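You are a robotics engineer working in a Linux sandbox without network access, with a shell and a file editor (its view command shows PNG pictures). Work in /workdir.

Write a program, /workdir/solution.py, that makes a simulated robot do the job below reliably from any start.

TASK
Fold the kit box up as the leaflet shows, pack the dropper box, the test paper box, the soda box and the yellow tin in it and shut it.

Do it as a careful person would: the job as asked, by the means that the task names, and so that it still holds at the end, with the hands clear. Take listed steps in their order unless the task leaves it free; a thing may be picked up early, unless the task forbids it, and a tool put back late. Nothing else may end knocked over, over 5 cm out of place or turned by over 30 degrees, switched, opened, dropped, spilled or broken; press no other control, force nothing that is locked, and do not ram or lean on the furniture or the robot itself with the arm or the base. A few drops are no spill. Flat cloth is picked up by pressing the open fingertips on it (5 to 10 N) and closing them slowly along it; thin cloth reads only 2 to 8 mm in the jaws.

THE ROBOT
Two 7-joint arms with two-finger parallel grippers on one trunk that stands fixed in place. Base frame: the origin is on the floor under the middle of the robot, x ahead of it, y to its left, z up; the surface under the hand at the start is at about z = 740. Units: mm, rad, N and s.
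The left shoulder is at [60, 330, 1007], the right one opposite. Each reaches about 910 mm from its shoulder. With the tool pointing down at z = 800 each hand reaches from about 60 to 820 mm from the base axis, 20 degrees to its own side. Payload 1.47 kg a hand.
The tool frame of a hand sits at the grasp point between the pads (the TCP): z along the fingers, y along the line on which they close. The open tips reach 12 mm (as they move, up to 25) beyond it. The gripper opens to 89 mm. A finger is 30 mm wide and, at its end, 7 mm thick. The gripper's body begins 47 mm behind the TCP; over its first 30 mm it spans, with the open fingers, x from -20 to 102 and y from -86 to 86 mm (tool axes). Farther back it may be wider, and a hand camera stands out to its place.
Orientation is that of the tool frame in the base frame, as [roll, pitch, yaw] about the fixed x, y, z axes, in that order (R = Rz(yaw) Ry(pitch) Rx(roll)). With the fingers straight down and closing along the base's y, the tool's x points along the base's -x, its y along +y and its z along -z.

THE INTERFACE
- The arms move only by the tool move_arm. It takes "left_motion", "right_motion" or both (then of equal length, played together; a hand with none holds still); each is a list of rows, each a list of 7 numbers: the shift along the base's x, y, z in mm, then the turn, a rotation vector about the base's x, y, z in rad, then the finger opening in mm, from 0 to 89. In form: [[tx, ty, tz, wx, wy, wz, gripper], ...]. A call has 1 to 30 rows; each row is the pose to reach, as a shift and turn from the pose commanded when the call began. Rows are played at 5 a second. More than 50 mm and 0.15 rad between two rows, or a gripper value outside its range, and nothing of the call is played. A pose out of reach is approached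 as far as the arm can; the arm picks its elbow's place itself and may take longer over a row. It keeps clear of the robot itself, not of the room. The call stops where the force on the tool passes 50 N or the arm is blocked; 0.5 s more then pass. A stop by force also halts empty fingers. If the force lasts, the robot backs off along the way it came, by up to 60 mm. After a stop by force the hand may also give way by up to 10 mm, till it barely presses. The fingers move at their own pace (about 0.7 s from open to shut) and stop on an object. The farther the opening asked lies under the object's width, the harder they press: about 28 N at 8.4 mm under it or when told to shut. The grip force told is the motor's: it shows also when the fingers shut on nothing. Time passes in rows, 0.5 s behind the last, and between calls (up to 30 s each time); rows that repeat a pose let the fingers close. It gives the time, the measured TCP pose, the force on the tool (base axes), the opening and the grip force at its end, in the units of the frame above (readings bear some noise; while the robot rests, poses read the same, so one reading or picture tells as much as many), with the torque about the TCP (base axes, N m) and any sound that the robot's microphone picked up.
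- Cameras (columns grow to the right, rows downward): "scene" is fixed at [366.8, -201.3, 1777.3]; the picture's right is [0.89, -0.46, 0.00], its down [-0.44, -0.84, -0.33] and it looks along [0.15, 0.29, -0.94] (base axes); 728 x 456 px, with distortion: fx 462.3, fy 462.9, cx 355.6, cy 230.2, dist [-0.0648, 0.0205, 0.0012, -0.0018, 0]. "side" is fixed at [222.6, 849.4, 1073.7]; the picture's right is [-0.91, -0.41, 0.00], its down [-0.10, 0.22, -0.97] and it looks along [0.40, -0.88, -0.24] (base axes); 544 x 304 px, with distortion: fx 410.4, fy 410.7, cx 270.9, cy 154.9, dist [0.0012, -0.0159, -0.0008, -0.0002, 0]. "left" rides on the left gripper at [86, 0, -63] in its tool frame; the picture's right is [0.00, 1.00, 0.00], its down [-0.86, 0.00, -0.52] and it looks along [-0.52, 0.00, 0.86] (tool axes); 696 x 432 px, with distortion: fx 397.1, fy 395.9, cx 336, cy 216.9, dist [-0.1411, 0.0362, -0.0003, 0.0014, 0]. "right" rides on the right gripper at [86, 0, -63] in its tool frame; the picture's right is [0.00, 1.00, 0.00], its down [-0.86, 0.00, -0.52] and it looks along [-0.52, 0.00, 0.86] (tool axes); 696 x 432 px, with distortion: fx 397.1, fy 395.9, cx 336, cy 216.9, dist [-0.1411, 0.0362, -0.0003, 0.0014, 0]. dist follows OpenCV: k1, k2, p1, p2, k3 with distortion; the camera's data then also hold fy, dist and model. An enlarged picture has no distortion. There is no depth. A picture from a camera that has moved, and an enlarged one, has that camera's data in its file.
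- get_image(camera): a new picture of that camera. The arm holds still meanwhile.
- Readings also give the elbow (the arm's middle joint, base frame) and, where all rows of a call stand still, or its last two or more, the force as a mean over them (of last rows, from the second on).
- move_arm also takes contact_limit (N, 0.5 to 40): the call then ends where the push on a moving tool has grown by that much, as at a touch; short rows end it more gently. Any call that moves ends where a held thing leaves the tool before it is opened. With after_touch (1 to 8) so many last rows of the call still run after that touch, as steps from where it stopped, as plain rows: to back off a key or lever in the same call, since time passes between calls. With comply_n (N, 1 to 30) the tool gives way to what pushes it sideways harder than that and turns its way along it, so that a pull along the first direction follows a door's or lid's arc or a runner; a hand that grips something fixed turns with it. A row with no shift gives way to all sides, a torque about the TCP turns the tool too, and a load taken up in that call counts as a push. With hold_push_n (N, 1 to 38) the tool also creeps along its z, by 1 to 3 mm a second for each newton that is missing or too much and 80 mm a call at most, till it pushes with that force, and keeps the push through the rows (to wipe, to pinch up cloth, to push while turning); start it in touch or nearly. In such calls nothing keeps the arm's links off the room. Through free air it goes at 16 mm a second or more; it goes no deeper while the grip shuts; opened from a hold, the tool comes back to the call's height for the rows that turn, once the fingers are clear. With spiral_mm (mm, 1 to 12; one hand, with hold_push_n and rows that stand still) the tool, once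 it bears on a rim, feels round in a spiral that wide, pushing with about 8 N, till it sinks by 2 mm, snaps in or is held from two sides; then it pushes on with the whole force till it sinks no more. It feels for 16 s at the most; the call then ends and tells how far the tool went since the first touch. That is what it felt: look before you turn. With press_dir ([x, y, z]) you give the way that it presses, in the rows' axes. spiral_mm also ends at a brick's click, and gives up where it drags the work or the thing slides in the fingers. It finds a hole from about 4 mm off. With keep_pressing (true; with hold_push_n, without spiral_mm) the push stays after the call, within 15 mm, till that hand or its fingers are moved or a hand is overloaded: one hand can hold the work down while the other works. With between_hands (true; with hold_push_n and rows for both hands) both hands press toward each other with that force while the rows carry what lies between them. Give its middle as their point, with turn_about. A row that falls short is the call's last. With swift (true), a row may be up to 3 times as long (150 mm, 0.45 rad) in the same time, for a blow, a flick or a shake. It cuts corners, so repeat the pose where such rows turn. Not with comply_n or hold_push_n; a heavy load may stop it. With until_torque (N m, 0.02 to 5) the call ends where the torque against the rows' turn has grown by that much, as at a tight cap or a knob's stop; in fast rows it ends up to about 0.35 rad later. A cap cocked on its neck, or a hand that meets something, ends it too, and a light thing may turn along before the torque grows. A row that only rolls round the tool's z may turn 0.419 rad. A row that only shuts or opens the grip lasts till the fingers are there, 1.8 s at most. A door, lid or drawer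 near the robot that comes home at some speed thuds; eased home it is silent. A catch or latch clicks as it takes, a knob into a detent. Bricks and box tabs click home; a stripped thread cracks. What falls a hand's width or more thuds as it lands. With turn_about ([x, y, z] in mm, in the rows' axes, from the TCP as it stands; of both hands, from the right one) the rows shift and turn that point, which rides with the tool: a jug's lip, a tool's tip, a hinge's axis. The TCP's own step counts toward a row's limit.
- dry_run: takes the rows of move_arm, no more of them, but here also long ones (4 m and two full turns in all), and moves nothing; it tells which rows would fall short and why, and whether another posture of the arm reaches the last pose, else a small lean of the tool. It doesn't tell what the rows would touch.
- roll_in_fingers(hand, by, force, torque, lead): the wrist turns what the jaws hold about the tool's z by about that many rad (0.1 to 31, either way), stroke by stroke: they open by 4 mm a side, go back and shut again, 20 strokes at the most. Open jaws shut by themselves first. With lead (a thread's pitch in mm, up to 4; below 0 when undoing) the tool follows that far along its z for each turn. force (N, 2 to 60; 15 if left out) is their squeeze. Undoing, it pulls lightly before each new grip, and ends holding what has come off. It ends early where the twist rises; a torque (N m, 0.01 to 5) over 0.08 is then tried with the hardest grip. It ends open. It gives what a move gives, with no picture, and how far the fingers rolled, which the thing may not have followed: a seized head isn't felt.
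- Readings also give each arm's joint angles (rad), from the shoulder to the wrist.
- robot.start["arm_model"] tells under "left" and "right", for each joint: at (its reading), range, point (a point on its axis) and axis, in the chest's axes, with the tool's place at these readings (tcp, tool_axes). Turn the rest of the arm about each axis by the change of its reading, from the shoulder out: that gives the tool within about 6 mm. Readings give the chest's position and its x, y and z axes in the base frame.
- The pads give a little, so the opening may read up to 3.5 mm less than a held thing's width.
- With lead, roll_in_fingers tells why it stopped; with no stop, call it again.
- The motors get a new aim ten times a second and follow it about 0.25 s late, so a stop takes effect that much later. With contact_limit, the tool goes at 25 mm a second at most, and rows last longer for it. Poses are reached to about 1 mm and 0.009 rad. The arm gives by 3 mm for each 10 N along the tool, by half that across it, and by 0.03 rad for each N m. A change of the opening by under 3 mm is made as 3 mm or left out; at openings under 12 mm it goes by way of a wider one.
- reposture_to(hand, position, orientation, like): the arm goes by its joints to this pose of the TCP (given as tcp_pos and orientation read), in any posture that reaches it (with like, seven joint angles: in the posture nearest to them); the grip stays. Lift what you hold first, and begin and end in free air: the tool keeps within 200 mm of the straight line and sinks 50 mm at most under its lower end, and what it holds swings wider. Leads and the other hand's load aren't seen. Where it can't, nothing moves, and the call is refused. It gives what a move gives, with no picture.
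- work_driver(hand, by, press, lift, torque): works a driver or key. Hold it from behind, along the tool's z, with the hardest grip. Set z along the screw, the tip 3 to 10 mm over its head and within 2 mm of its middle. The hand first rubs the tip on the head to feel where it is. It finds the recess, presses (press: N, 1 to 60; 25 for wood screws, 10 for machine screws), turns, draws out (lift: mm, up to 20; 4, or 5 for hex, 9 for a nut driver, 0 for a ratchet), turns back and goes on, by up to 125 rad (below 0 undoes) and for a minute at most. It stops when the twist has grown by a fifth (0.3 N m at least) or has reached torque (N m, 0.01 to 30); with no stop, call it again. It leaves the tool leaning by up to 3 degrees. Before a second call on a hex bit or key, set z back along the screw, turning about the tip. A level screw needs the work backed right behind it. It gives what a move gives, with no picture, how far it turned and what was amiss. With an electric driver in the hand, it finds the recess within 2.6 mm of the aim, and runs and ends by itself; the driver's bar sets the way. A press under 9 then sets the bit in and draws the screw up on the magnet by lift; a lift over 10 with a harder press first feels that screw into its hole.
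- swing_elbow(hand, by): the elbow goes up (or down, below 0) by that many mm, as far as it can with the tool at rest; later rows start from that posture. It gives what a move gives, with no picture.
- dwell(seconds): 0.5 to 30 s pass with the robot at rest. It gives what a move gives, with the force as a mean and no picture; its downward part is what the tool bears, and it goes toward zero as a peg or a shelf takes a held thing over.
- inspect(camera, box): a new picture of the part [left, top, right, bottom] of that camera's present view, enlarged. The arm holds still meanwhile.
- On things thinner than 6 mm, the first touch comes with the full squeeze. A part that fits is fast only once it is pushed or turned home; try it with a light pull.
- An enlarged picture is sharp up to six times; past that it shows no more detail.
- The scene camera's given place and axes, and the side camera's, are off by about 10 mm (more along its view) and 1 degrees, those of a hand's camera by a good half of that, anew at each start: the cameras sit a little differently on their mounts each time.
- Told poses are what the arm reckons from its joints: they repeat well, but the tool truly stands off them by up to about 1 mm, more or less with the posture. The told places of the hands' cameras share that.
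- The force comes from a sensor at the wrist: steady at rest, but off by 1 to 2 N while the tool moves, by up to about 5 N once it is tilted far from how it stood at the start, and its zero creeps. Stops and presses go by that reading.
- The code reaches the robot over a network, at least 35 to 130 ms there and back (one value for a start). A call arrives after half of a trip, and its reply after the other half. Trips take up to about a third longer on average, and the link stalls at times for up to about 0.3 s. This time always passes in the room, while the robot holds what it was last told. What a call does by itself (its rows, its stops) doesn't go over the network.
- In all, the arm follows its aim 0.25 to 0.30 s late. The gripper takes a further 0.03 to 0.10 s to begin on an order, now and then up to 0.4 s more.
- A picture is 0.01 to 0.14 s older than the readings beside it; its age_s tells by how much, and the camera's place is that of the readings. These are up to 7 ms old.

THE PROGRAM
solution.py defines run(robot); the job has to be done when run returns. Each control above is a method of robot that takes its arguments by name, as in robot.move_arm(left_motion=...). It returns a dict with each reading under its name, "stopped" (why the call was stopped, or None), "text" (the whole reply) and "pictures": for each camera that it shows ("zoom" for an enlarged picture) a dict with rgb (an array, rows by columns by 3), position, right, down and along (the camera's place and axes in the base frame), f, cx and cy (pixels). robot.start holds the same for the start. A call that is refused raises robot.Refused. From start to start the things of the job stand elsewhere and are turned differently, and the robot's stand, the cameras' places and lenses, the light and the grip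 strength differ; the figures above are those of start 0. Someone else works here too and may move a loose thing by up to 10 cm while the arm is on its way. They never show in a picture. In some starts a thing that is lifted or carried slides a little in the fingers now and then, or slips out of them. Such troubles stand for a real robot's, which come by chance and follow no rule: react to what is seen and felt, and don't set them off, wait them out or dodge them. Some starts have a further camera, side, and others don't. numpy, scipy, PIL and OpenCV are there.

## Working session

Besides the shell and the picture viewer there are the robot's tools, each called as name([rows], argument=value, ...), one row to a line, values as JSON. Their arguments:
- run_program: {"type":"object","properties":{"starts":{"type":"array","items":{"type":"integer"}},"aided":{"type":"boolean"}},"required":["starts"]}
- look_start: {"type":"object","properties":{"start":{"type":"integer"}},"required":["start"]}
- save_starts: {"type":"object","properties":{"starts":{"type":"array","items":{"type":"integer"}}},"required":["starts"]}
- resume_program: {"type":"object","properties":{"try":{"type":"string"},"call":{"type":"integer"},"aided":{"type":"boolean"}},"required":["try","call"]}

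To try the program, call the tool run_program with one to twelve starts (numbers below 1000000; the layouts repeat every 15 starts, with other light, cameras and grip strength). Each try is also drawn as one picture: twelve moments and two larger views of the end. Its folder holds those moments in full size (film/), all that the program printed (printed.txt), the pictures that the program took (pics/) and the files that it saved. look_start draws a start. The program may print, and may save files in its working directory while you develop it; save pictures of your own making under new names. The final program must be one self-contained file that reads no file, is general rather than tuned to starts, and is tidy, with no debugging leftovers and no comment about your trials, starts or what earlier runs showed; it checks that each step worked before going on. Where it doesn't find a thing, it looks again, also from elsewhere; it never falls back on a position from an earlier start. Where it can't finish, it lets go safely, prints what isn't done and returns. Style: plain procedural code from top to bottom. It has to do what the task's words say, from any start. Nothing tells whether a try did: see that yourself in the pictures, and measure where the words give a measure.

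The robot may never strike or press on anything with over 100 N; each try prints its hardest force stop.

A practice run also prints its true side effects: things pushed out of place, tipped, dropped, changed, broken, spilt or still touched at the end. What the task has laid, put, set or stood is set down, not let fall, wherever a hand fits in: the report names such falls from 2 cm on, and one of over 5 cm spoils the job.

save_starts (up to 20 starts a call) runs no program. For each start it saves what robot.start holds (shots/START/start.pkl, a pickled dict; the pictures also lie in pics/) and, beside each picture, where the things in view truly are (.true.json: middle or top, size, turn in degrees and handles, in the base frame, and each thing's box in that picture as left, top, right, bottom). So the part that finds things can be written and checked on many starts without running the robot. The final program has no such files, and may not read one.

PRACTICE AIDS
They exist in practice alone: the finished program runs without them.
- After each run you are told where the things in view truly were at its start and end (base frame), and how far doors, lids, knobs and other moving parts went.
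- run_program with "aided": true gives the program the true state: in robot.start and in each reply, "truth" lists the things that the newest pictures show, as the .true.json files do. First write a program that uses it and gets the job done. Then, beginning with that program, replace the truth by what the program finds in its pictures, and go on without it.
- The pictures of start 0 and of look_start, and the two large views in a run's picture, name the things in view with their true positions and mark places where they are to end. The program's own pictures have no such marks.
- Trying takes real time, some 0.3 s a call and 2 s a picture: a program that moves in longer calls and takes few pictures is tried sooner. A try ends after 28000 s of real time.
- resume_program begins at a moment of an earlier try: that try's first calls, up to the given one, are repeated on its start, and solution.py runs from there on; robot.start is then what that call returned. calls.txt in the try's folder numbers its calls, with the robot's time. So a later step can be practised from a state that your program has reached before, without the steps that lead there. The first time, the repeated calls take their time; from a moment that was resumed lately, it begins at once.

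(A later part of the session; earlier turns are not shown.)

```bash
cd /workdir/runs; tail -5 044_start45/printed.txt | cut -c1-300; grep -l "50 N" 04*/log.txt 03[5-9]*/log.txt; for d in 044_*; do echo -n "$d "; awk '/^== 10 /{p=1} /^== 11 /{p=0} p' $d/log.txt | grep -E "heard|seat|top |front w=" | sed 's/ *| err.*//; s/\[[^]]*\] sc/sc/' | tr -s ' ' | tr '\n' ';' | cut -c1-330; echo; done
```

```text
packing: a finger lands beside the soda box too soon
packing: a finger lands beside the soda box too soon
packing: a finger lands beside the soda box too soon
packing: a finger lands beside the soda box too soon
Not done: packing did not work.
040_start12/log.txt
040_start4/log.txt
044_start45/log.txt
044_start57/log.txt
036_start3/log.txt
044_start35  #212 sc848 7s front w=40 wall to=7; #216 rolled [503.2 58.2 181.3] front w=85 wall to=76 inner w=11 side+=83 front e+=105 side-=84 front e-=104; #219 backed [503.2 58.2 181.3] front w=88 wall to=83 inner w=8 side+=88 front e+=102 side-=88 front e-=101; seat l[ -0.9 -82.8 17. ] F[-8.3 -2.2 12. ] w9.2; #238 heard: click, click; t

044_start37  #334 sc906 9s front w=41 wall to=6; #338 rolled [465.2 57.8 185.7] front w=85 wall to=73 inner w=13 side+=83 front e+=104 side-=84 front e-=101; #344 down [465.4 57.6 185.8] front w=88 wall to=94 inner w=52 side+=89 front e+=89 side-=89 front e-=89; seat l[ -0.6 -81.5 17.6] F[-6.7 -1.4 17.7] w9.2; #359 heard: click, click; top 

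044_start41  #245 sc896 14s front w=41 wall to=6; #249 rolled [557.4 71.6 179.7] front w=85 wall to=74 inner w=12 side+=83 front e+=106 side-=84 front e-=101; #255 down [557.4 71.6 179.7] front w=88 wall to=97 inner w=48 side+=90 front e+=89 side-=90 front e-=89; seat l[ -0.8 -81.8 16.9] F[-8.4 0.3 13.5] w9.2; #271 heard: click, click; top 

044_start45  #294 sc1056 16s front w=39 wall to=8; #298 rolled [508.6 85.6 183.8] front w=90 wall to=71 inner w=12 side+=84 front e+=108 side-=84 front e-=106; #319 heard: click, click; seat l[ -0.5 -83.2 17.6] F[-7. -1.7 13.6] w9.7; top l[ -0.1 -76.5 54.6] F[0. 0. 3.5] w0.0; #329 sc913 8s front w=90 wall to=86;

044_start46  #230 sc959 8s front w=41 wall to=19; #234 rolled [503.8 -76.2 -0.7] front w=89 wall to=71 inner w=12 side+=84 front e+=105 side-=84 front e-=102; seat r[ -0.4 -82.9 16.9] F[-4.6 -1.1 11.8] w9.2; #256 heard: click, click; top r[ -0.1 -76.7 54.5] F[-1.3 -0. 3.2] w0.0; #264 sc936 7s front w=91 wall to=96;

044_start47  #210 sc894 14s front w=44 wall to=18; #214 rolled [457.6 23.6 181.7] front w=86 wall to=73 inner w=12 side+=84 front e+=101 side-=84 front e-=100; #220 down [457.6 23.6 181.7] front w=89 wall to=97 inner w=46 side+=91 front e+=91 side-=90 front e-=90; seat l[ -0.6 -80.9 15.7] F[-5.8 1.6 8.5] w9.4; #239 heard: click, click; top 

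044_start48  #226 sc861 13s front w=44 wall to=18; #230 rolled [503.4 -64.4 -1. ] front w=88 wall to=74 inner w=12 side+=84 front e+=106 side-=85 front e-=102; seat r[ -0.3 -82.4 17.5] F[-5.8 -0.6 15.6] w9.2; #251 heard: click, click; top r[ 0.2 -76.7 53.7] F[ 0. -1.9 3.1] w0.0; #259 sc1093 11s front w=89 wall to=95;

044_start49  #226 sc989 14s front w=40 wall to=6; #230 rolled [558.2 71.4 180.9] front w=87 wall to=73 inner w=12 side+=84 front e+=106 side-=84 front e-=102; #233 backed [558.2 71.4 180.9] front w=85 wall to=84 side+=87 front e+=101 side-=87 front e-=97; #236 down [558.2 71.4 180.9] front w=90 wall to=97 inner w=46 side+=90 front e+=90 sid

044_start53  #258 sc816 10s front w=40 wall to=6; #262 rolled [503.2 73.8 182. ] front w=88 wall to=73 inner w=13 side+=84 front e+=105 side-=85 front e-=103; #271 closing [503.4 73.8 182.2] front w=90 inner w=58; seat l[ 1. -82.3 18.2] F[-5.6 -0.1 16.2] w9.3; #283 heard: click, click; top l[ 0. -77.7 54.2] F[-0.7 -0.8 3.1] w0.0; #291 sc888

044_start54  #238 sc1102 12s front w=38 wall to=8; #242 rolled [ 554.4 -116.4 -1.7] front w=89 wall to=71 inner w=11 side+=84 front e+=107 side-=84 front e-=103; seat r[ 0.6 -83.8 15.8] F[-4.8 -0.9 11.8] w9.2; #264 heard: click, click; top r[ 0.4 -77. 54.2] F[-0.9 0.2 3.4] w0.0; #272 sc1101 10s front w=90 wall to=96;

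044_start55  #226 sc827 7s front w=39 wall to=7; #230 rolled [596.8 72.4 178.8] front w=85 wall to=73 inner w=12 side+=83 front e+=103 side-=83 front e-=101; #233 backed [596.8 72.4 178.8] front w=88 wall to=79 inner w=9 side+=86 side-=86; #236 down [596.8 72.4 178.8] front w=90 wall to=98 inner w=45 side+=90 front e+=91 side-=90 front e-=9

044_start57  #284 sc1108 10s front w=39 wall to=8; #288 rolled [551.6 -73.2 -2.9] front w=91 wall to=70 inner w=13 side+=85 front e+=106 side-=85 front e-=106; #303 closing [551.8 -73.2 -2.9] front w=88 wall to=82 inner w=83 side+=88 front e+=89 front e-=89; seat r[ 0.1 -83. 18.9] F[-4.6 -3.7 15.5] w9.2; #309 heard: click, click; top r[ 0. 
```

```bash
cd /workdir/dev; cat items.py plan.py
```

```text
# The things to pack

# Size in mm; hue, its tolerance (degrees) and the least saturation in the plane of log(r/g) and log(b/g).
ITEMS = {'dropper box': ((85, 30, 20), 133, 32, 0.2), 'test paper box': ((60, 36, 19), -43, 22, 0.5),
         'soda box': ((50, 38, 20), -138, 34, 0.2), 'yellow tin': ((46, 46, 19), -80, 14, 0.4)}


def hull(points):
    return cv2.convexHull(np.float32(points))[:, 0]


def middle(outline):
    m = cv2.moments(outline)
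    return A(m['m10'], m['m01']) / max(m['m00'], 1e-6)


def solid(size, yaw):
    """Points that span an item at the origin: a tin lying flat, a tin on its rim or a box."""
    tin = np.vstack([lifted(cs(np.arange(0, 360, 15)).T, z) for z in (-1, 1)])
    shape = tin if size[0] == size[1] else tin[:, [0, 2, 1]] if size[0] == size[2] else A(*product((-1, 1), repeat=3))
    c, s = cs(yaw)
    return (shape + (0, 0, 1)) * size / 2 @ A((c, s, 0), (-s, c, 0), (0, 0, 1))


def footprint(size, yaw):
    return hull(solid(size, yaw)[:, :2])


def fit_patch(name, patch, eye):
    """The pose of an item whose outline, as seen from the eye, fits a patch best, and how well it does."""
    size = A(*ITEMS[name][0])
    doubt = 0.03 if name in S['fallen'] else 0.12
    best = {'score': 0}
    for way_up, size in enumerate([size, size[[0, 2, 1]], size[[1, 2, 0]]]):
        for yaw in range(0, 1 if size[0] == size[1] else 180, 2):
            points = solid(size, yaw)
            shape = hull(eye[:2] + (points[:, :2] + middle(patch) - eye[:2]) * (eye[2] - TABLE - 10) / (eye[2] - TABLE - points[:, 2:]))
            shift = middle(patch) - middle(shape)
            common = cv2.intersectConvexConvex(patch, np.float32(shape + shift))[0]
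            score = common / (cv2.contourArea(patch) + cv2.contourArea(shape) - common) - doubt * (way_up > 0)
            if score > best['score']:
                best = dict(score=score, xy=middle(patch) + shift, yaw=yaw, size=size)
    return best


def best_of(items):
    return max(items + [{'score': 0}], key=lambda item: item['score'])


def sighting(picture, name, area, cell):
    """An item's likeliest pose. Glare pales its colour, so patches are also grown from their strong parts."""
    _, hue, tolerance, least = ITEMS[name]
    colour = np.nan_to_num(tint(sample(picture, project(picture, grid(area, cell, 10)))) - S['white'][picture['hand']])
    strength = abs(colour) * (abs(signed(np.angle(colour, deg=True) - hue)) < tolerance) / least
    gap = np.ones((int(5 / cell),) * 2, np.uint8)
    found = []
    for thinnest, level in product([gap] * (name == 'yellow tin') + [gap[:2, :2]], (1, 0.65, 0.4, 1.5)):
        mask = cv2.morphologyEx(np.uint8(strength > level), cv2.MORPH_OPEN, thinnest)
        labels = cv2.connectedComponents(cv2.dilate(mask, gap))[1] * mask
        for k in np.flatnonzero(np.bincount(labels[strength > 1], minlength=1)[1:] * cell ** 2 > 80) + 1:
            patch = hull((np.argwhere(labels == k) - 0.5) * cell + (area[0], area[2]))
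            if 600 < cv2.contourArea(patch) < 9000:
                found.append(fit_patch(name, patch, camera(picture)[0]))
        if best_of(found)['score'] > 0.92:
            break
    return best_of(found)


# Taking stock

def view(x, y, height, heading, lean):
    """The pose with the hand's camera at a place."""
    q = A(x, y, TABLE + height, heading, *cs(heading) * lean, 89)
    q[:3] -= axes(q) @ A(86, 0, -63)
    return q


VIEWS = ((590, 190, 520, 0, -0.6), (570, 300, 380, 90, 0), (560, 330, 470, 30, -0.6), (640, 230, 340, 60, -0.6))


def overview(x, y, height, heading, lean):
    for hand in SIDE:
        rise(hand, 250)
    move({hand: [view(x, y * side, height, heading * side, lean)] for hand, side in SIDE.items()}, rest=3)
    return [look(hand) for hand in SIDE]


def spot_items(pictures, names, enough=SURE):
    """Notes the best sighting of each item in the present views, enlarging them while an item is unsure."""
    height, breadth = pictures[0]['soft'].shape[:2]
    parts = [A(i, j, i + 0.44, j + 0.44) * (breadth, height, breadth, height) for j in (0.28, 0, 0.56) for i in (0, 0.28, 0.56)]
    for part in [None] + parts:
        for picture in pictures:
            unsure = [name for name in names if S['items'].get(name, {'score': 0})['score'] < enough]
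            if unsure and part is not None:
                picture = look(picture['hand'], part)
            for name in unsure:
                S['items'][name] = best_of([sighting(picture, name, AREA, 1.2), S['items'].get(name, {'score': 0})])
    return all(S['items'][name]['score'] >= enough for name in names)


def search(name):
    S['items'].pop(name, None)
    for place in VIEWS:
        if spot_items(overview(*place), [name], 0.75):
            return
    if S['items'][name]['score'] < SEEN:
        raise Unfinished("the %s can't be seen" % name)


def survey():
    """Finds the blank and the items, learns how the cameras sit and charts the table."""
    if D.skip('survey', ()): return
    pictures = [prepare(S['robot'].start['pictures'][hand], hand) for hand in SIDE if hand in S['robot'].start['pictures']]
    for k, place in enumerate(VIEWS):
        pictures += overview(*place)
        if k == 0:
            for picture in pictures[-2:]:
                learn_white(picture)
        chart = wood_map(pictures[-2 * k - 2:])
        score, pose = rough_blank(chart)
        S['mirror'] = 1 if cs(pose[2])[0] > 0 else -1
        agree, S['pose'] = calibrate(pictures, pose) if score > 0.25 else (0, pose)
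        D.say('survey', k, score, agree, S['mount']['left'], S['mount']['right'])
        if spot_items(pictures[-2:], ITEMS) and k > 0 and agree > 0.8:
            break
    if agree <= 0.8:
        raise Unfinished("the kit box can't be seen")
    for name, item in S['items'].items():
        if item['score'] < SEEN:
            raise Unfinished("the %s can't be seen" % name)
    S['F'], S['L'] = ('right', 'left')[::S['mirror']]
    chart_table(wood_map(pictures[-2 * k - 2:]))


def take_stock():
    """Looks again where the flat blank and the items lie."""
    for place in VIEWS:
        pictures = overview(*place)
        for name in ITEMS:
            item = best_of([sighting(picture, name, AREA, 1.2) for picture in pictures])
            S['items'][name] = item if item['score'] >= SURE else S['items'][name]
        count, pose = fit_pose(pictures, rough_blank(wood_map(pictures))[1], PANELS, (14, 9, 5, 3))
        D.say('stock', count, pose, D.truth())
        if count > 200:
            S['pose'] = pose
            return
    raise Unfinished("the kit box can't be seen")


def distances(mask):
    """How far each cell of the chart lies from the mask; below zero inside it."""
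    away, into = (cv2.distanceTransform(np.uint8(m), cv2.DIST_L2, 5) for m in (~mask, mask))
    return np.minimum(away, 999) * CELL - np.minimum(into, 999) * CELL


def read(chart, points):
    cells = np.rint((points[..., :2] - (AREA[0], AREA[2])) / CELL).astype(int)
    return chart[np.clip(cells[..., 0], 0, chart.shape[0] - 1), np.clip(cells[..., 1], 0, chart.shape[1] - 1)]


def from_blank(*poses):
    cells = grid(AREA, CELL, 0)
    return distances(np.any([on_blank(in_box(cells, pose)) for pose in poses], 0))


def item_rim(item):
    return rim(footprint(item['size'], item['yaw']), 10)[0] + item['xy']


def from_items(names):
    cells = grid(AREA, CELL, 0)
    items = [S['items'][name] for name in names]
    return distances(np.any([within(footprint(item['size'], item['yaw']) + item['xy'], cells) for item in items], 0))


def chart_table(chart):
    """Notes the table's near edge, and the distances from its rim and from what stands on it or beside it."""
    cells = grid(AREA, CELL, 0)
    ours = (from_blank(S['pose']) < 10) | (from_items(ITEMS) < 25)
    wood = cv2.morphologyEx(np.uint8(chart < -0.5), cv2.MORPH_OPEN, np.ones((5, 5), np.uint8))
    labels = cv2.connectedComponents(wood | ours)[1] * wood
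    wood = labels == np.bincount(labels.ravel())[1:].argmax() + 1
    top = within(hull(cells[wood][:, :2]), cells)
    S['edge'] = np.median([cells[top[:, j], j, 0].min() for j in np.flatnonzero(wood.any(0))]) - CELL / 2
    other = cv2.morphologyEx(np.uint8((chart > 0) & ~ours), cv2.MORPH_OPEN, np.ones((5, 5), np.uint8)) > 0
    other = (other | ~top) & (cells[..., 0] > S['edge'] + 12)
    S['from other'], S['from rim'] = distances(other), distances(other | ~top)
    D.chart(chart)


def shoulder(hand):
    return A(60, 330 * SIDE[hand])


def work_place():
    """A pose for the blank in reach of both hands, with its near side and wing just over the table's edge."""
    yaw = S['pose'][2] + signed(90 - 90 * S['mirror'] - S['pose'][2])
    outline = lifted(np.vstack([points for points, _ in RIMS.values()]), 0.)
    best = (np.inf,)
    for aside in range(-64, 65, 8):
        pose = A(np.clip(590, S['edge'] + 78, S['edge'] + 92), (aside - 73) * S['mirror'], yaw)
        path = np.vstack([in_base(outline, p) for p in np.linspace(S['pose'], pose, 5)])[:, :2]
        stretch = max(np.linalg.norm(in_base(A(u, v, 0), pose)[:2] - shoulder(S[role]))
                      for role, u, v in (('F', 132, -35), ('L', 128, 176), ('F', 0, 130), ('L', 0, 0)))
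        crowd = 55 - read(S['from other'], in_base(outline, pose)).min()
        blocking = sum(np.linalg.norm(item_rim(item)[:, None] - path, axis=2).min() < CLEAR for item in S['items'].values())
        best = min(best, (20 * max(stretch - 690, 0) + 4 * max(crowd, 0) + 50 * blocking + 0.6 * abs(aside), *pose))
    return A(*best[1:])
```

```bash
cd /workdir/dev; cat pick.py
```

```text
# Handling the items

TWISTED = 0.6


def overreach(hand, xy, height, lean):
    """How far a place lies beyond the arm's reach, as a shift toward the shoulder."""
    back = shoulder(hand) - xy
    return unit(back) * max(np.linalg.norm(back) - np.sqrt(726 ** 2 - height ** 2) + 14 - 230 * lean @ unit(back), 0)


def rise(hand, height):
    up = height - tip(hand)[2]
    if up > 5:
        q = S['aim'][hand]
        move({hand: [shifted(hand, A(0, 0, min(up, 50))), shifted(hand, A(*overreach(hand, q[:2], height, q[4:6]), up))]})


def reaching(hand, xy, height, heading, opening, pitch=0):
    """An upright pose over a place, leaning toward the shoulder as far as it takes to get there."""
    lean = cs(heading) * pitch
    return tips_at(*xy, height, heading, lean + overreach(hand, xy, height, lean) / 230, opening)


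def raised_rims(height=10):
    """The points on the rims of the box's panels that stand over a height, in the base frame."""
    places = placed(S['angle'])
    points = np.vstack([lifted(FACES[name][0], 1.5) @ places[name][0].T + places[name][1] for name in PANELS])
    return in_base(points[points[:, 2] > height], S['pose'])


def headroom(path, opening, margin):
    """How high the fingertips have to stay for the hand to clear the box along rows of x, y and heading."""
    points, (c, s) = raised_rims(), cs(path[:, 2:])
    dx, dy = points[:, 0] - path[:, :1], points[:, 1] - path[:, 1:2]
    x, y, z = dx * c + dy * s, abs(dy * c - dx * s), points[:, 2] - TABLE + margin + 0 * dx
    jaw = opening / 2
    parts = [(-15, 15, jaw + 7, 0), (-15, 15, jaw + 14, 20), (-20, 20, jaw + 42, 45), (0, 102, 20, 62), (-52, 37, 50, 100)]
    if S['carrying']:
        parts.append((-35, 35, jaw, -S['carrying']['low']))
    return max((z - level)[(x > back - margin) & (x < front + margin) & (y < half + margin)].max(initial=0)
               for back, front, half, level in parts)


def travel(hand, xy, height, heading, opening, pitch=0):
    """Goes to a place, over everything on the way. A load is kept low, and goes round the raised lid where there is room."""
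    start, heading = S['aim'][hand][[0, 1, 3]], wound(hand, heading)
    breadth = max(opening, width(hand))
    detours = [[(u, v, 0) for v in vs] for u in (125, 150, 175) for vs in ((55,), (350, 55))]
    best = (np.inf,)
    for corners in [[]] + detours * bool(S['carrying'] and S['locked']):
        stops = [A(*place, heading) for place in [in_base(A(*corner), S['pose'])[:2] for corner in corners] + [xy]]
        path = np.vstack([np.linspace(a, b, 20) for a, b in zip([start] + stops, stops)])
        level = max(headroom(path, breadth, 18), height)
        room = np.minimum(read(S['from other'], path) - 30, read(S['from other'], path[:, :2] + 102 * cs(path[:, 2]).T) + 30)
        cost = level + 0.05 * np.linalg.norm(np.diff(path[:, :2], axis=0), axis=1).sum() + 5 * max(min(room[0], 0) - room.min(), 0)
        best = min(best, (cost, level, stops), key=lambda route: route[0])
    _, level, stops = best
    D.route(level, stops)
    rise(hand, level)
    level = max(level, min(tip(hand)[2], 240))
    poses = [(stop[:2], level) for stop in stops] + [(xy, max(height, headroom(stops[-1][None], breadth, 8)))]
    move({hand: [reaching(hand, place, z, heading, opening, pitch) for place, z in poses]}, step=36, rest=2)


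def twist(hand):
    """How far the shoulder has wound toward its stop, as it does when the hand turns near it."""
    joints = S['reply'][hand + '_joint angles']
    return joints[0] - joints[1]


def stand_by(hand):
    """Takes a hand out of the way and brings its elbow back on top."""
    place = A(540, 420 * SIDE[hand])
    if np.linalg.norm(S['aim'][hand][:2] - place) > 60 or tip(hand)[2] < 230:
        travel(hand, place, 250, 60 * SIDE[hand], 89)
    if twist(hand) > TWISTED:
        D.say('twisted', hand, np.array(S['reply'][hand + '_joint angles']))
        note(S['robot'].reposture_to(hand=hand, position=list(S['reply'][hand + '_tcp_pos']),
                                     orientation=list(S['reply'][hand + '_orientation']), like=[-0.2, 0, 0, 1.9, 0, 1.2, 0.8]))
        rebase(hand)
        D.say('untwisted', np.array(S['reply'][hand + '_joint angles']), S['reply']['stopped'], S['aim'][hand])


def grasp(name, hand=None):
    """How awkward the best way to take an item is, and the hand and heading for it."""
    item = S['items'][name]
    hand = hand or ('left' if item['xy'][1] > 0 else 'right')
    others = from_items(set(ITEMS) - {name})
    length, across, _ = item['size']
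    best = (np.inf,)
    for heading in np.arange(0, 360, 15) if length == across else item['yaw'] + A(0, 180):
        x, y = cs(heading), cs(heading + 90)
        fingers = item['xy'] + A(*[x * a + y * b * (across / 2 + 13) for a in (-15, 0, 15) for b in (1, -1)])
        lean = reaching(hand, item['xy'], 0, heading, 0)[4:6]
        cost = (8 * max(10 - read(others, fingers).min(), 0) + 3 * max(12 - read(S['from other'], fingers).min(), 0)
                + max(30 - read(S['from other'], item['xy'] + 100 * x), 0)
                + 6 * max(40 - abs(signed(heading - 180 + 22 * SIDE[hand])), 0)
                + 100 * abs(lean @ y) + 100 * max(lean @ x, 0) + 0.05 * abs(signed(heading))
                + sum(weight * max(headroom(A((*item['xy'], heading)), across + 16, margin) - margin - 6, 0)
                      for weight, margin in ((10, 10), (0.3, 22))))
        best = min(best, (cost, hand, heading))
    return best


def around(xy, radius):
    return xy[0] - radius, xy[0] + radius, xy[1] - radius, xy[1] + radius


def close_in(name):
    """Brings a hand over an item and makes sure of its pose from there."""
    for height, turn in ((80, 0), (190, 0), (110, 25), (80, 0), (190, 0), (110, -25), (80, 0)):
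        _, hand, heading = grasp(name)
        stand_by('left' if hand == 'right' else 'right')
        if twist(hand) > TWISTED and tip(hand)[2] > 150:
            stand_by(hand)
        was = S['items'][name]['xy']
        travel(hand, was, height + 40 * (name in S['fallen']), heading + turn, 89)
        item = sighting(look(hand), name, around(was, 190), 0.8)
        D.item(name, item, hand, heading)
        if item['score'] >= (SEEN if name in S['fallen'] else SURE):
            S['items'][name] = item
            if np.linalg.norm(item['xy'] - was) < 30 and grasp(name)[1] == hand:
                return
        elif height == 190:
            search(name)
    S['fallen'].add(name)
    raise Trouble("the %s can't be made out" % name)


def on_floor(item):
    return within(PANELS['floor'][3], in_box(A(*item['xy'], TABLE), S['pose']))


def seize(name, hand, top, slack):
    """Grips an item across its narrow way. The slack is how far its width and its surroundings may be misjudged."""
    item, heading = S['items'][name], grasp(name, hand)[2]
    across = item['size'][1]
    lean = reaching(hand, item['xy'], 30, heading, 0)[4:6]
    floor = 3 * on_floor(item)
    low = max(top - 14, 3 + abs(lean @ cs(heading)) * 15 + abs(lean @ cs(heading + 90)) * (across / 2 + 12))
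    pose = lambda z: tips_at(*(item['xy'] + lean * (z - top / 2)), floor + z, heading, lean, across + 16)
    travel(hand, item['xy'], top + 60, heading, across + 16)
    move({hand: [pose(top + z) for z in ((36,) if S['fallen'] else (30, 12))]}, step=20, rest=2)
    touched = move({hand: [pose(low)]}, step=4, contact_limit=6)
    if touched and tip(hand)[2] > floor + low + slack:
        raise Trouble('a finger lands beside the %s too soon' % name)
    squeezed = max(across - 9 - slack, 13)
    move({hand: [shifted(hand, A(0, 0, 2 * touched), squeezed)]}, rest=3)
    D.say('grip', name, width(hand), low, lean, touched, tip(hand))
    if not squeezed + 4 < width(hand) < across + 2.5 + slack:
        raise Trouble('the %s is not in the jaws' % name)
    S['carrying'] = dict(name=name, hand=hand, heading=heading, pitch=lean @ cs(heading), low=low, width=width(hand))


def nudge(name):
    """Brings an item to lie flat and free: draws it by its top toward free room, or lifts it out if it leans steeply."""
    hand, xy = grasp(name)[1], S['items'][name]['xy']
    rise(hand, 190)
    move({hand: [view(*xy, 300, 0, -0.6)]}, rest=3)
    item = sighting(look(hand), name, around(xy, 120), 0.8)
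    D.item(name, item, 'above', 0)
    if item['score'] < SEEN:
        raise Trouble("the %s can't be seen from above" % name)
    S['items'][name] = item
    others, upright = from_items(set(ITEMS) - {name}), item['size'][2] > 42

    def room(shift):
        outline = item_rim(item) + shift
        u, v, _ = in_box(lifted(outline, TABLE), S['pose']).T
        walls = 78 - np.maximum(abs(u), abs(v)) if on_floor(item) else np.maximum(abs(u) - 83, abs(v - 90) - 180) / 2.5
        return min(walls.min(), read(others, outline).min() + 8, read(S['from rim'], outline).min(), 30) - 0.05 * np.hypot(*shift)
    shifts = product(item['yaw'] + (A(90, 270) if upright else np.arange(0, 360, 30)), (40,) if upright else (16, 28, 40))
    shift = max((far * cs(angle) for angle, far in shifts), key=room)
    away = min(item['xy'] - raised_rims(70)[:, :2], key=np.linalg.norm, default=A(999, 0))
    beside_lid = np.linalg.norm(away) < 75 and not on_floor(item)
    travel(hand, item['xy'], 100, np.degrees(np.arctan2(*away[::-1])) if beside_lid else grasp(name, hand)[2],
           0, 0.35 * beside_lid)
    felt = move({hand: [shifted(hand, A(0, 0, 12 - tip(hand)[2]))]}, step=3, contact_limit=3)
    D.say('nudge', felt, tip(hand), shift, item['size'])
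    if felt and not upright and tip(hand)[2] > item['size'][2] + 22:
        seize(name, hand, tip(hand)[2] - 20, 20)
        item['size'] = item['size'] + (50, 0, 0)
        return put(*parking(name, from_blank(S['pose'])), 0)
    if felt:
        move({hand: [S['aim'][hand]] * 3 + [shifted(hand, A(*shift + 4 * unit(shift), 0))]}, step=3, rest=3, hold_push_n=4, press_dir=DOWN)
        item['xy'] = item['xy'] + shift
    item['score'] = 0
    rebase(hand)
    rise(hand, 120)


def take(name):
    """Takes an item up and tells whether it could; one that is askew or hemmed in is nudged instead."""
    cost, hand, _ = grasp(name)
    item = S['items'][name]
    S['misses'] += 1
    if item['score'] < SURE or item['size'][2] > 42 or cost > 350 or S['misses'] == 3:
        S['misses'] = 0
        return nudge(name)
    seize(name, hand, item['size'][2], 0)
    S['misses'] = 0
    return True


def put(xy, yaw, floor):
    """Carries the held item to a place, feels it down on a floor and lets go. Where that is barred, it takes the item back."""
    grip, item = S['carrying'], S['items'][S['carrying']['name']]
    hand, heading, opening = grip['hand'], signed(2 * yaw) / 2, S['aim'][grip['hand']][6]

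    def pose(z, along=0):
        return reaching(hand, xy + cs(heading) * (along + grip['pitch'] * (z - 10)), floor + z, heading, opening, grip['pitch'])
    move({hand: [shifted(hand, A(0, 0, 20))]}, step=10)
    D.drop(hand, heading, opening, grip, floor)
    travel(hand, xy, 50, heading, opening, grip['pitch'])
    for along in (0, 4, -4):
        if width(hand) < grip['width'] - 4:
            raise Trouble('the %s has slipped out' % grip['name'])
        move({hand: [pose(grip['low'] + 30, along)]}, step=20, rest=2)
        touched = move({hand: [pose(1, along)]}, step=2.5, contact_limit=4)
        D.say('put', grip['name'], touched, tip(hand), grip['low'], width(hand))
        if tip(hand)[2] < floor + grip['low'] + 14:
            break
    if tip(hand)[2] > floor + grip['low'] + 24 and np.any(xy != item['xy']):
        return put(item['xy'], grip['heading'], 3 * on_floor(item))
    move({hand: [shifted(hand, 0, grip['width'] + 10)]}, rest=3)
    S['carrying'] = None
    item.update(xy=xy, yaw=heading, score=0)
    rise(hand, 100)


def parking(name, swept):
    """The nearest free place for an item, and its yaw there."""
    item, grip = S['items'][name], S['carrying']
    others = from_items(set(ITEMS) - {name})
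    spots = grid(AREA, 2 * CELL, 0)[..., :2].reshape(-1, 2)
    best = (np.inf,)
    for yaw in (0, 45, 88, 135):
        outline = spots[:, None] + rim(footprint(item['size'], yaw), 10)[0]
        lack = lambda chart, wanted: np.maximum(wanted - read(chart, outline).min(1), 0)
        cost = (30 * lack(swept, CLEAR + 6) + 30 * lack(S['from rim'], 6) + 2 * lack(S['from other'], 35) + 6 * lack(others, 28)
                + 3 * np.maximum(np.linalg.norm(spots - shoulder(grip['hand']), axis=1) - 700, 0)
                + 0.3 * np.linalg.norm(spots - item['xy'], axis=1) + 0.1 * abs(signed(2 * yaw) / 2 - signed(grip['heading'])))
        best = min(best, (cost.min(), *spots[cost.argmin()], yaw))
    D.say('park', name, best)
    return A(*best[1:3]), best[3]


def make_room(goal):
    """Sets aside the items that lie where the blank has to pass. Tells whether the way was already free."""
    swept = from_blank(*np.linspace(S['pose'], goal, 6))
    blocking = [name for name, item in S['items'].items() if read(swept, item_rim(item)).min() < CLEAR - 5]
    if blocking:
        name = min(blocking, key=grasp)
        close_in(name)
        if take(name):
            put(*parking(name, swept), 0)
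    return not blocking
```

```bash
cd /workdir/runs; for s in 35 37 46; do echo "=== $s"; awk '/^== 15 /{p=1} p' 044_start$s/log.txt | grep -vE "SHORT|route|sc[0-9]+ |twisted" | sed 's/ err.*//' | cut -c1-130 | awk '!(seen[$0]++>1)' | head -62; done
```

```text
=== 35
== 15 #356 t=715 packing
   see dropper box right 6 0.93 [ 666.5 -340.5]
   grip dropper box 29.7 6.0 [0. 0.] False [156.3 401.4   4.2]
   put dropper box True [-24.6  34.9   7.1] 6.0 29.7
   see dropper box top 0 0.98 [476.8  23.2]
   see yellow tin left 0 0.91 [767.7 315.5]
   grip yellow tin 45.5 5.0 [0. 0.] False [ 271.5 -251.8    2.9]
   DROP yellow tin 85 39 -> [94.6 40.6 23. ]
packing: dropped for practice
   see dropper box top 0 0.97 [476.8  23.1]
   see yellow tin left 0 0.88 [597.5  20.8]
   see yellow tin above 0 0.9 [596.2  20.2]
   nudge True [93.8 40.1 44. ] [40.   1.4] [46. 19. 46.]
   see dropper box top 0 0.98 [476.2  23. ]
   see yellow tin left 272 0.95 [608.7  21.3]
   see yellow tin above 0 0.92 [608.4  21.1]
   nudge True [106.9  40.   18. ] [40.  0.] [46. 46. 19.]
   see dropper box top 0 0.98 [476.4  23.3]
   see yellow tin left 0 0.91 [651.3  20.8]
   grip yellow tin 45.5 5.0 [0. 0.] False [148.8  40.7   0.2]
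   put yellow tin True [44.8 34.7  3.3] 5.0 45.5
   see dropper box top 0 0.98 [476.4  23.2]
   see yellow tin top 0 0.94 [546.8  24.7]
   see test paper box left 228 0.96 [486.8 331.9]
   grip test paper box 35.6 5.0 [-0. -0.] False [  -9.1 -273.6    3.2]
   DROP test paper box -6 -48 -> [ -5.4 -47.9  12. ]
packing: dropped for practice
   see dropper box top 0 0.98 [476.8  23.1]
   see test paper box top 0 0.95 [493.6 106.4]
   see yellow tin top 0 0.94 [546.9  24.8]
   see test paper box left 332 0.94 [492.7 107.7]
   see test paper box above 0 0 None 
packing: the test paper box can't be seen from above
   see dropper box top 0 0.98 [476.2  23. ]
   see test paper box top 0 0.94 [492.8 106.4]
   see yellow tin top 0 0.94 [546.5  24.7]
   see test paper box left 332 0.95 [492.5 108. ]
   see test paper box above 0 0 None 
packing: the test paper box can't be seen from above
   see dropper box top 0 0.98 [476.6  22.9]
   see test paper box top 0 0.95 [493.5 106.3]
   see yellow tin top 0 0.94 [546.7  24.6]
   see test paper box left 332 0.94 [492.8 108. ]
   see dropper box top 0 0.98 [476.5  22.7]
   see test paper box top 0 0.94 [493.3 106.2]
   see yellow tin top 0 0.93 [546.8  24.5]
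   see test paper box left 332 0.94 [492.7 107.7]
   see dropper box top 0 0.98 [476.5  22.6]
   see test paper box top 0 0.95 [493.4 106. ]
   see yellow tin top 0 0.93 [546.7  24.2]
   see test paper box left 332 0.95 [492.4 107.8]
   see dropper box top 0 0.98 [476.6  22.5]
   see test paper box top 0 0.94 [493.1 105.9]
   see yellow tin top 0 0.94 [546.8  24.1]
   see test paper box left 332 0.95 [492.5 108. ]
   see dropper box top 0 0.98 [476.5  22.6]
   see test paper box top 0 0.97 [493.8 106. ]
   see yellow tin top 0 0.93 [546.7  24.1]
   see test paper box left 332 0.95 [492.7 107.5]
   see dropper box top 0 0.98 [476.7  22.6]
   see test paper box top 0 0.95 [493.6 106.2]
   see yellow tin top 0 0.93 [547.   24.1]
=== 37
== 15 #483 t=920 packing
   see dropper box right 58 0.94 [ 413.7 -419.9]
   grip dropper box 29.6 6.0 [0. 0.] False [-60.1 459.6   4. ]
   DROP dropper box -1 -81 -> [-16.3 -58.4  18. ]
packing: dropped for practice
   see dropper box top 0 0.93 [413.1 100.2]
   see dropper box left 0 0.9 [410.9 100.2]
   see dropper box above 0 0.93 [412.7  99.9]
   nudge True [-17.4 -59.2  32.1] [ 20.  -34.6] [85. 20. 30.]
   see dropper box top 0 0.93 [415.   99.1]
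   see dropper box left 0 0.91 [413.   99.2]
   see dropper box above 0 0.93 [414.5  99. ]
   nudge True [-18.1 -58.4  32.3] [ 20.  -34.6] [85. 20. 30.]
   see dropper box top 0 0.95 [417.9  97. ]
   see dropper box left 0 0.91 [415.7  97.3]
   see dropper box above 0 0.93 [418.1  97. ]
   nudge True [-16.2 -58.6  32.2] [ 20.  -34.6] [85. 20. 30.]
   see dropper box top 0 0.94 [420.8  95.3]
   see dropper box left 0 0.92 [419.   95.2]
   see dropper box above 0 0.93 [420.7  95. ]
   nudge True [-17.5 -58.6  32.4] [ 20.  -34.6] [85. 20. 30.]
   see dropper box top 0 0.94 [423.6  93. ]
   see dropper box left 0 0.93 [422.1  92.9]
   see dropper box above 0 0.95 [423.4  93. ]
   nudge True [-16.8 -58.6  32.2] [ 14.  -24.2] [85. 20. 30.]
   see dropper box top 0 0.95 [425.1  92.3]
   see dropper box left 0 0.92 [423.3  92.2]
   see dropper box above 0 0.93 [425.1  92.1]
   nudge True [-16.4 -58.8  32.3] [ 14.  -24.2] [85. 20. 30.]
   see dropper box top 0 0.94 [427.7  90.8]
   see dropper box left 0 0.92 [425.6  90.9]
   see dropper box above 0 0.93 [426.7  90.7]
   nudge True [-17.  -58.6  32.4] [ 14.  -24.2] [85. 20. 30.]
   see dropper box top 0 0.94 [430.2  88.6]
   see dropper box left 0 0.92 [428.4  88.2]
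   see dropper box above 0 0.95 [430.4  88.2]
   nudge True [-16.4 -58.5  32.2] [ 14.  -24.2] [85. 20. 30.]
   see dropper box top 0 0.95 [433.3  86.2]
   see dropper box left 0 0.92 [431.4  86. ]
   see dropper box above 0 0.93 [432.8  85.9]
   nudge True [-16.1 -58.8  32.4] [ 14.  -24.2] [85. 20. 30.]
   see dropper box top 0 0.95 [435.3  85.3]
   see dropper box left 0 0.92 [433.4  85.1]
   see dropper box above 0 0.93 [434.9  84.7]
   nudge True [-17.1 -59.6  32.2] [ 14.  -24.2] [85. 20. 30.]
   see dropper box top 0 0.95 [437.8  84.1]
   see dropper box left 0 0.92 [435.9  83.9]
   see dropper box above 0 0.92 [437.8  83.6]
   nudge True [-15.8 -59.6  32.3] [ 14.  -24.2] [85. 20. 30.]
   see dropper box top 0 0.95 [440.4  83.9]
   see dropper box left 0 0.92 [438.3  83.6]
   see dropper box above 0 0.93 [439.9  83.4]
   nudge True [-16.6 -60.   32.2] [ 14.  -24.2] [85. 20. 30.]
   see dropper box top 0 0.92 [442.7  82.5]
   see dropper box left 0 0.92 [440.9  82.3]
   see dropper box above 0 0.96 [442.5  82.4]
   nudge True [-15.9 -61.1  32.2] [ 14.  -24.2] [85. 20. 30.]
   see dropper box top 0 0.92 [445.2  81.1]
   see dropper box left 0 0.91 [442.9  80.3]
   see dropper box above 0 0.93 [445.   80.4]
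   nudge True [-15.7 -59.9  32.6] [ 14.  -24.2] [85. 20. 30.]
   see dropper box top 0 0.94 [448.   78.6]
=== 46
== 15 #374 t=713 packing
   see dropper box right 46 0.9 [ 711.6 -163.9]
   grip dropper box 29.5 6.0 [0. 0.] False [207.  -89.4   5.4]
   DROP dropper box 40 15 -> [34.6 10.9 13. ]
packing: dropped for practice
   see dropper box top 0 0.97 [539.8 -64.8]
   see dropper box right 6 0.86 [533.6 -65.6]
   grip dropper box 29.5 6.0 [0. 0.] False [29.1 10.6  8. ]
   put dropper box True [-24.6  35.4   8.3] 6.0 29.2
   see dropper box top 0 0.98 [485.7 -39.8]
   see dropper box right 0 0.97 [483.4 -40.1]
   see yellow tin left 0 0.91 [731.1 427. ]
   grip yellow tin 45.5 5.0 [0. 0.] False [229.9 500.2   2.1]
   put yellow tin True [44.1 35.1 23.8] 5.0 45.5
   put yellow tin False [49.  34.   6.7] 5.0 45.5
   see dropper box top 0 0.97 [485.8 -40.5]
   see yellow tin top 0 0.95 [552.5 -40. ]
   see test paper box left 316 0.95 [530.2 386.2]
   grip test paper box 35.3 5.0 [ 0. -0.] False [ 29.6 461.    4. ]
   DROP test paper box 42 34 -> [42.7 33.4 32. ]
packing: dropped for practice
   see dropper box top 0 0.9 [482.4 -40. ]
   see test paper box right 316 0.89 [539.5 -32.6]
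   see test paper box above 0 0 None 
packing: the test paper box can't be seen from above
   see dropper box top 0 0.91 [482.2 -40.2]
   see test paper box right 22 0.87 [538.1 -45.8]
packing: a finger lands beside the test paper box too soon
   see dropper box top 0 0.92 [482.9 -39.9]
   see test paper box right 22 0.86 [538.2 -43.7]
   grip test paper box 45.2 5.0 [0. 0.] False [33.6 31.6  6.3]
packing: the test paper box is not in the jaws
   see dropper box top 0 0.89 [482.3 -42.4]
   see test paper box right 20 0.87 [537.5 -43.6]
   see test paper box above 0 0 None 
packing: the test paper box can't be seen from above
   see dropper box top 0 0.89 [482.4 -42. ]
   see test paper box right 30 0.81 [542.8 -44.5]
   see dropper box top 0 0.9 [482.5 -42.1]
   see test paper box right 28 0.8 [558.3 -36.4]
   see test paper box above 0 0.85 [546.5 -40.7]
   nudge True [42.2 34.8 42.1] [ -0. -40.] [60. 36. 19.]
   grip test paper box 45.5 8.14 [0. 0.] False [41.7 34.9 10.2]
   park test paper box [ 48.3 688.  -44.   88. ]
   put test paper box True [183.2  30.7   7.4] 8.14 45.5
   see dropper box top 0 0.98 [485.8 -42.5]
   see dropper box right 358 0.97 [483.4 -42.5]
   see test paper box right 88 0.85 [688.  -47.3]
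   grip test paper box 45.5 5.0 [0. 0.] False [183.1  26.6   4. ]
packing: the test paper box is not in the jaws
   see dropper box top 0 0.98 [485.7 -42.5]
   see test paper box right 86 0.87 [688.1 -47.7]
   grip test paper box 45.5 5.0 [0. 0.] False [182.6  26.5   3.8]
   see dropper box top 0 0.98 [485.8 -42.4]
   see dropper box right 358 0.97 [483.3 -42.3]
   see test paper box right 86 0.85 [687.4 -47.5]
   see test paper box above 0 0.76 [688.9 -41.4]
   nudge True [184.8  32.5  38.6] [ 0.6 16. ] [60. 36. 19.]
   see dropper box top 0 0.98 [485.4 -42.3]
   see test paper box right 88 0.85 [688.5 -26.5]
   grip test paper box 45.5 5.0 [0. 0.] False [183.7  47.7   2. ]
   see dropper box top 0 0.98 [485.6 -42.4]
```

```bash
cd /workdir/runs; for s in 48 49; do echo "=== $s"; awk '/^== 15 /{p=1} p' 044_start$s/log.txt | grep -vE "SHORT|route|sc[0-9]+ |twisted| top 0" | sed 's/ err.*//' | cut -c1-130 | awk '!(seen[$0]++>1)' | head -52; done; for s in 41 47 53 55 57; do echo "=== $s"; awk '/^== 15 /{p=1} p' 044_start$s/log.txt | grep -E "DROP|nudge|packing:|park" | grep -v practice | cut -c1-110; done
```

```text
=== 48
== 15 #372 t=736 packing
   see dropper box right 90 0.92 [ 813.2 -286.9]
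   grip dropper box 31.2 8.2 [-0.2 -0. ] False [ 316.2 -215.8    7.1]
   put dropper box True [-24.8  34.9  12.3] 8.2 31.2
   see yellow tin left 0 0.91 [631.4 339.5]
   grip yellow tin 45.6 5.0 [0. 0.] False [123.1 407.3   2.3]
   DROP yellow tin 73 36 -> [39.5 35.6 12. ]
packing: dropped for practice
   see test paper box left 90 0.88 [672.9 255.5]
   grip test paper box 35.6 5.0 [0. 0.] False [165.4 323.6   2.7]
   DROP test paper box 81 0 -> [ 58.8 -35.5  21. ]
packing: dropped for practice
   see test paper box right 274 0.92 [560.2 -98.8]
   see test paper box above 0 0.93 [ 560.1 -101.6]
   nudge True [ 59.7 -35.6  38.7] [-14.1   7.5] [60. 19. 36.]
   see test paper box right 272 0.91 [559.1 -96.8]
   see test paper box above 0 0.94 [558.7 -98.7]
   nudge True [ 57.7 -33.8  38.8] [-14.1   7.5] [60. 19. 36.]
   see test paper box right 274 0.9 [557.7 -92.8]
   see test paper box above 0 0.92 [557.4 -95.5]
   nudge True [ 57.1 -33.3  38.5] [-14.1   7.5] [60. 19. 36.]
   see test paper box right 274 0.91 [556.8 -90.6]
   see test paper box above 0 0.93 [556.5 -93. ]
   nudge True [ 57.4 -35.2  38.5] [-14.1   7.5] [60. 19. 36.]
   see test paper box right 274 0.91 [555.  -87.1]
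   see test paper box above 0 0.93 [554.7 -89.7]
   nudge True [ 56.8 -33.6  38.6] [-14.1   7.5] [60. 19. 36.]
   see test paper box right 274 0.91 [554.4 -84.1]
   see test paper box above 0 0.93 [554.  -86.8]
   nudge True [ 57.4 -34.2  38.5] [-14.1   7.5] [60. 19. 36.]
   see test paper box right 272 0.9 [551.3 -78.6]
   see test paper box above 0 0.92 [551.1 -82.8]
   nudge True [ 54.7 -32.5  38.7] [-14.4   7. ] [60. 19. 36.]
   see test paper box right 276 0.92 [550.6 -77.3]
   see test paper box above 0 0.92 [550.5 -80. ]
   nudge True [ 56.2 -32.8  38.6] [-14.4   7. ] [60. 19. 36.]
   see test paper box right 274 0.92 [549.5 -74.2]
   see test paper box above 0 0.93 [549.3 -76.9]
   nudge True [ 56.3 -31.9  38.7] [-14.1   7.5] [60. 19. 36.]
   see test paper box right 274 0.92 [547.4 -70.7]
   see test paper box above 0 0.93 [547.3 -73.4]
   nudge True [ 55.6 -32.   38.8] [-14.1   7.5] [60. 19. 36.]
   see test paper box right 276 0.92 [545.3 -66.8]
   see test paper box above 0 0.92 [545.4 -70. ]
   nudge True [ 54.  -31.   38.6] [-14.4   7. ] [60. 19. 36.]
   see test paper box right 274 0.92 [544.  -64.4]
   see test paper box above 0 0.92 [543.7 -67.1]
   nudge True [ 53.  -30.3  38.7] [-14.4   7. ] [60. 19. 36.]
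   see test paper box right 274 0.91 [542.9 -61.4]
   see test paper box above 0 0.92 [542.8 -64.6]
   nudge True [ 53.9 -31.5  38.7] [-16.   -1.1] [60. 19. 36.]
Not done: packing did not work.
=== 49
== 15 #375 t=756 packing
   see dropper box right 140 0.67 [ 630.2 -326. ]
   see dropper box right 140 0.66 [ 632.  -326.7]
   see dropper box right 322 0.91 [ 621.4 -317.8]
   grip dropper box 29.7 6.0 [ 0. -0.] False [ 68.9 393.7   5.2]
   DROP dropper box 59 34 -> [52.5 30.5 39. ]
packing: dropped for practice
   see dropper box left 344 0.53 [591.5  52.1]
   see dropper box above 0 0.85 [605.6  44.8]
   nudge True [57.2 31.3 68.7] [-38.8   9.7] [85. 30. 20.]
   grip dropper box 29.7 34.74 [0. 0.] False [57.2 30.9 36.6]
   park dropper box [ 53.9 728.  124.   88. ]
   put dropper box True [180.8 -47.   33.4] 34.74 29.7
   see dropper box left 88 0.94 [729.2 134.8]
   grip dropper box 29.7 6.0 [0. 0.] False [178.3 -56.9   4.4]
   put dropper box True [-24.7  35.2   7.4] 6.0 29.7
   see yellow tin left 0 0.92 [752.4 285.3]
   grip yellow tin 45.5 5.0 [0. 0.] False [ 202.5 -207.3    2.2]
   DROP yellow tin 44 -1 -> [43.6 -1.1 12. ]
packing: dropped for practice
   see yellow tin left 0 0.9 [591.9  79. ]
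   grip yellow tin 45.3 5.0 [0. 0.] False [41.1 -2.7  5.4]
   put yellow tin False [44.9 35.3  5.4] 5.0 45.3
   see test paper box left 74 0.91 [812.7 214.7]
   grip test paper box 37.5 9.89 [-0.2  0. ] False [ 262.5 -135.6    8.2]
   DROP test paper box 72 21 -> [55.5 16.3 46. ]
   see yellow tin left 0 0 None 
   see yellow tin left 0 0.76 [599.5  33.9]
   see yellow tin above 0 0.78 [598.2  33.3]
   nudge True [47.1 43.5 46.6] [ 2.8 39.9] [46. 19. 46.]
   #544 MISREAD [-10.2 -32.7  -1.8] back wa=40/37
packing: the box is not seen where it was
   see yellow tin left 356 0.74 [614.   72.6]
   see yellow tin above 0 0.76 [607.7  72.1]
   nudge True [45.6 39.3 22.1] [ 8.3 39.1] [46. 19. 46.]
   see yellow tin left 285 0.92 [619.1 124.4]
   see yellow tin above 0 0.83 [617.8 119.2]
   nudge True [55.7 -8.4 22.2] [-14.  -24.2] [46. 46. 19.]
   see yellow tin left 0 0.91 [600.5  94.7]
packing: a finger lands beside the yellow tin too soon
   see yellow tin left 0 0.91 [601.3  94.5]
packing: a finger lands beside the yellow tin too soon
   see yellow tin left 0 0.92 [601.9  95. ]
   see yellow tin above 0 0.96 [604.6  94.8]
   nudge True [41.4 16.  22. ] [ 0. 16.] [46. 46. 19.]
   see yellow tin left 0 0.9 [601.2 113.2]
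   see yellow tin left 0 0.9 [602.2 113.3]
   see yellow tin left 0 0.9 [602.2 113.5]
   see yellow tin above 0 0.95 [604.6 113.2]
   nudge True [40.6 -3.  22.1] [-16.   0.] [46. 46. 19.]
Not done: packing did not work.
   #667 end [563.8 108.9 182. ] 
=== 41
packing: a finger lands beside the dropper box too soon
   DROP dropper box 83 -17 -> [ 98.4 -14.2  43. ]
   nudge True [ 93.5 -16.9  85.1] [  5.6 -39.6] [30. 20. 85.]
   nudge True [113.1  47.3  29.6] [39.6 -5.6] [85. 20. 30.]
packing: the arm falls short of its aim
   DROP yellow tin 98 47 -> [143.5  51.9   9. ]
   DROP soda box 51 -14 -> [ 50.1 -12.3  13. ]
   nudge True [ 51.  -11.3  22.8] [-18.7  20.8] [50. 38. 20.]
=== 47
   DROP dropper box 101 -18 -> [109.3 -17.   38. ]
   nudge True [106.1 -22.1  68.8] [39.9 -2.8] [85. 30. 20.]
   park dropper box [ 34. 632.  52.  88.]
   DROP yellow tin 96 4 -> [135.1   4.9   9. ]
   DROP test paper box 100 -43 -> [108.9 -45.1  29. ]
   nudge True [107.6 -45.5  58.5] [39.8  4.2] [60. 36. 19.]
   park test paper box [ 31.5 632.   76.   88. ]
=== 53
packing: the dropper box is not in the jaws
   DROP yellow tin 19 -41 -> [ 18.5 -38.1  12. ]
   DROP test paper box 48 -23 -> [ 46.3 -19.5  12. ]
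packing: a finger lands beside the test paper box too soon
packing: a finger lands beside the test paper box too soon
   nudge True [ 40.5 -19.2  21.9] [-27.2   6.8] [60. 36. 19.]
   DROP soda box 11 11 -> [ 9.7 11.1 33. ]
=== 55
   DROP dropper box 28 15 -> [27.7 15.5 13. ]
packing: the yellow tin is not in the jaws
   DROP yellow tin 100 -30 -> [104.7 -35.1  23. ]
   nudge True [104.1 -35.3  45.2] [39.8 -4.2] [46. 19. 46.]
packing: the arm falls short of its aim
   DROP test paper box 94 31 -> [157.4  36.6   9. ]
packing: stopped in row 3 (left hand): the held thing left the tool; the commanded pose is now the measured on
=== 57
   DROP dropper box 65 -12 -> [54.  -7.3 39. ]
   nudge True [59.7 -6.9 71.1] [-39.8   4.2] [85. 30. 20.]
   park dropper box [  48.5  728.  -124.    88. ]
   DROP yellow tin 55 -25 -> [ 54.1 -25.2  12. ]
   nudge True [ 55.7 -24.8  22.8] [-40.   0.] [46. 46. 19.]
   DROP test paper box 103 28 -> [108.9  17.2  31. ]
   nudge True [107.4  18.2  62.4] [ 38.5 -11. ] [60. 36. 19.]
   park test paper box [  40.4  728.  -124.    88. ]
```

```bash
cd /workdir/runs; for s in 57 53 41; do echo "=== $s"; awk '/^== 15 /{p=1} p' 044_start$s/log.txt | grep -vE "SHORT|route|twisted" | grep -B3 -A8 -E "nudge True \[ ?[0-9.]+ +-[0-9.]+ +2[12]\." | sed 's/ err.*//' | cut -c1-110; done; echo; grep -hE "slipped|held thing left" 04[0-3]*/printed.txt 03[5-9]*/printed.txt | grep -v "#" | cut -c1-100 | sort | uniq -c
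```

```text
=== 57
   see yellow tin top 0 0.96 [600.1 -97.2]
   see yellow tin right 0 0.79 [601.8 -97.9]
   see yellow tin above 0 0.97 [600.  -97.3]
   nudge True [ 55.7 -24.8  22.8] [-40.   0.] [46. 46. 19.]
   #567 [545.9 -70.7  -2.3] sc756 1s back wa=40 |
   see dropper box top 0 0.97 [520.6 -33.5]
   see yellow tin top 0 0.97 [555.7 -97.3]
   see yellow tin right 90 0.94 [ 557.2 -101.4]
   grip yellow tin 45.6 5.0 [0. 0.] False [ 11.  -29.9   4.1]
   put yellow tin True [42.8 34.8  4.3] 5.0 45.6
   #585 [546.5 -70.3  -2.1] sc757 2s back wa=40 |
   see dropper box top 0 0.97 [521.6 -33.2]
=== 53
   see test paper box left 16 0 None 
   see test paper box left 16 0.93 [547.  93.]
   see test paper box above 0 0.8 [544.3  92.2]
   nudge True [ 40.5 -19.2  21.9] [-27.2   6.8] [60. 36. 19.]
   #585 [498.1  73.9 180.8] sc653 3s back wa=42 |
   see dropper box top 0 0.98 [474.9  38. ]
   see yellow tin top 0 0.95 [548.3  33.6]
   see test paper box left 16 0.94 [539.8  95.3]
   grip test paper box 35.3 5.0 [0. 0.] False [ 41.5 -21.7   4.8]
   put test paper box True [-33.5 -22.2   4.9] 5.0 35.3
   #603 [498.1  73.9 180.8] sc664 2s back wa=36 |
   see dropper box top 0 0.98 [475.   37.9]
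=== 41
   see yellow tin top 0 0.93 [603.5  28.7]
   see soda box left 12 0.76 [602.2  76.4]
   see soda box above 0 0.95 [609.6  77. ]
   nudge True [ 51.  -11.3  22.8] [-18.7  20.8] [50. 38. 20.]
   #593 [554.3  71.6 179.7] sc615 1s back wa=42 |
   see dropper box top 0 0.95 [532.   35.4]
   see test paper box top 0 0.99 [521.   92.2]
   see soda box top 0 0.97 [600.8  87.5]
   see yellow tin top 0 0.93 [599.5  34.6]
   see soda box left 12 0.85 [596.   87.2]
== 16 #595 t=1149 shutting the lid
   #599 [554.3  72.  179.9] sc425 3s |

      1 packing the dropper box: stopped in row 8 (right hand): the held thing left the tool; the commanded 
      1 packing the yellow tin: stopped in row 7 (left hand): the held thing left the tool; the commanded po
      1 packing: stopped in row 12 (right hand): the held thing left the tool; the commanded pose is now the
      1 packing: stopped in row 22 (left hand): the held thing left the tool; the commanded pose is now the 
      1 packing: stopped in row 27 (right hand): the held thing left the tool; the commanded pose is now the
      1 packing: stopped in row 3 (left hand): the held thing left the tool; the commanded pose is now the m
      1 packing: stopped in row 5 (left hand): the held thing left the tool; the commanded pose is now the m
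```

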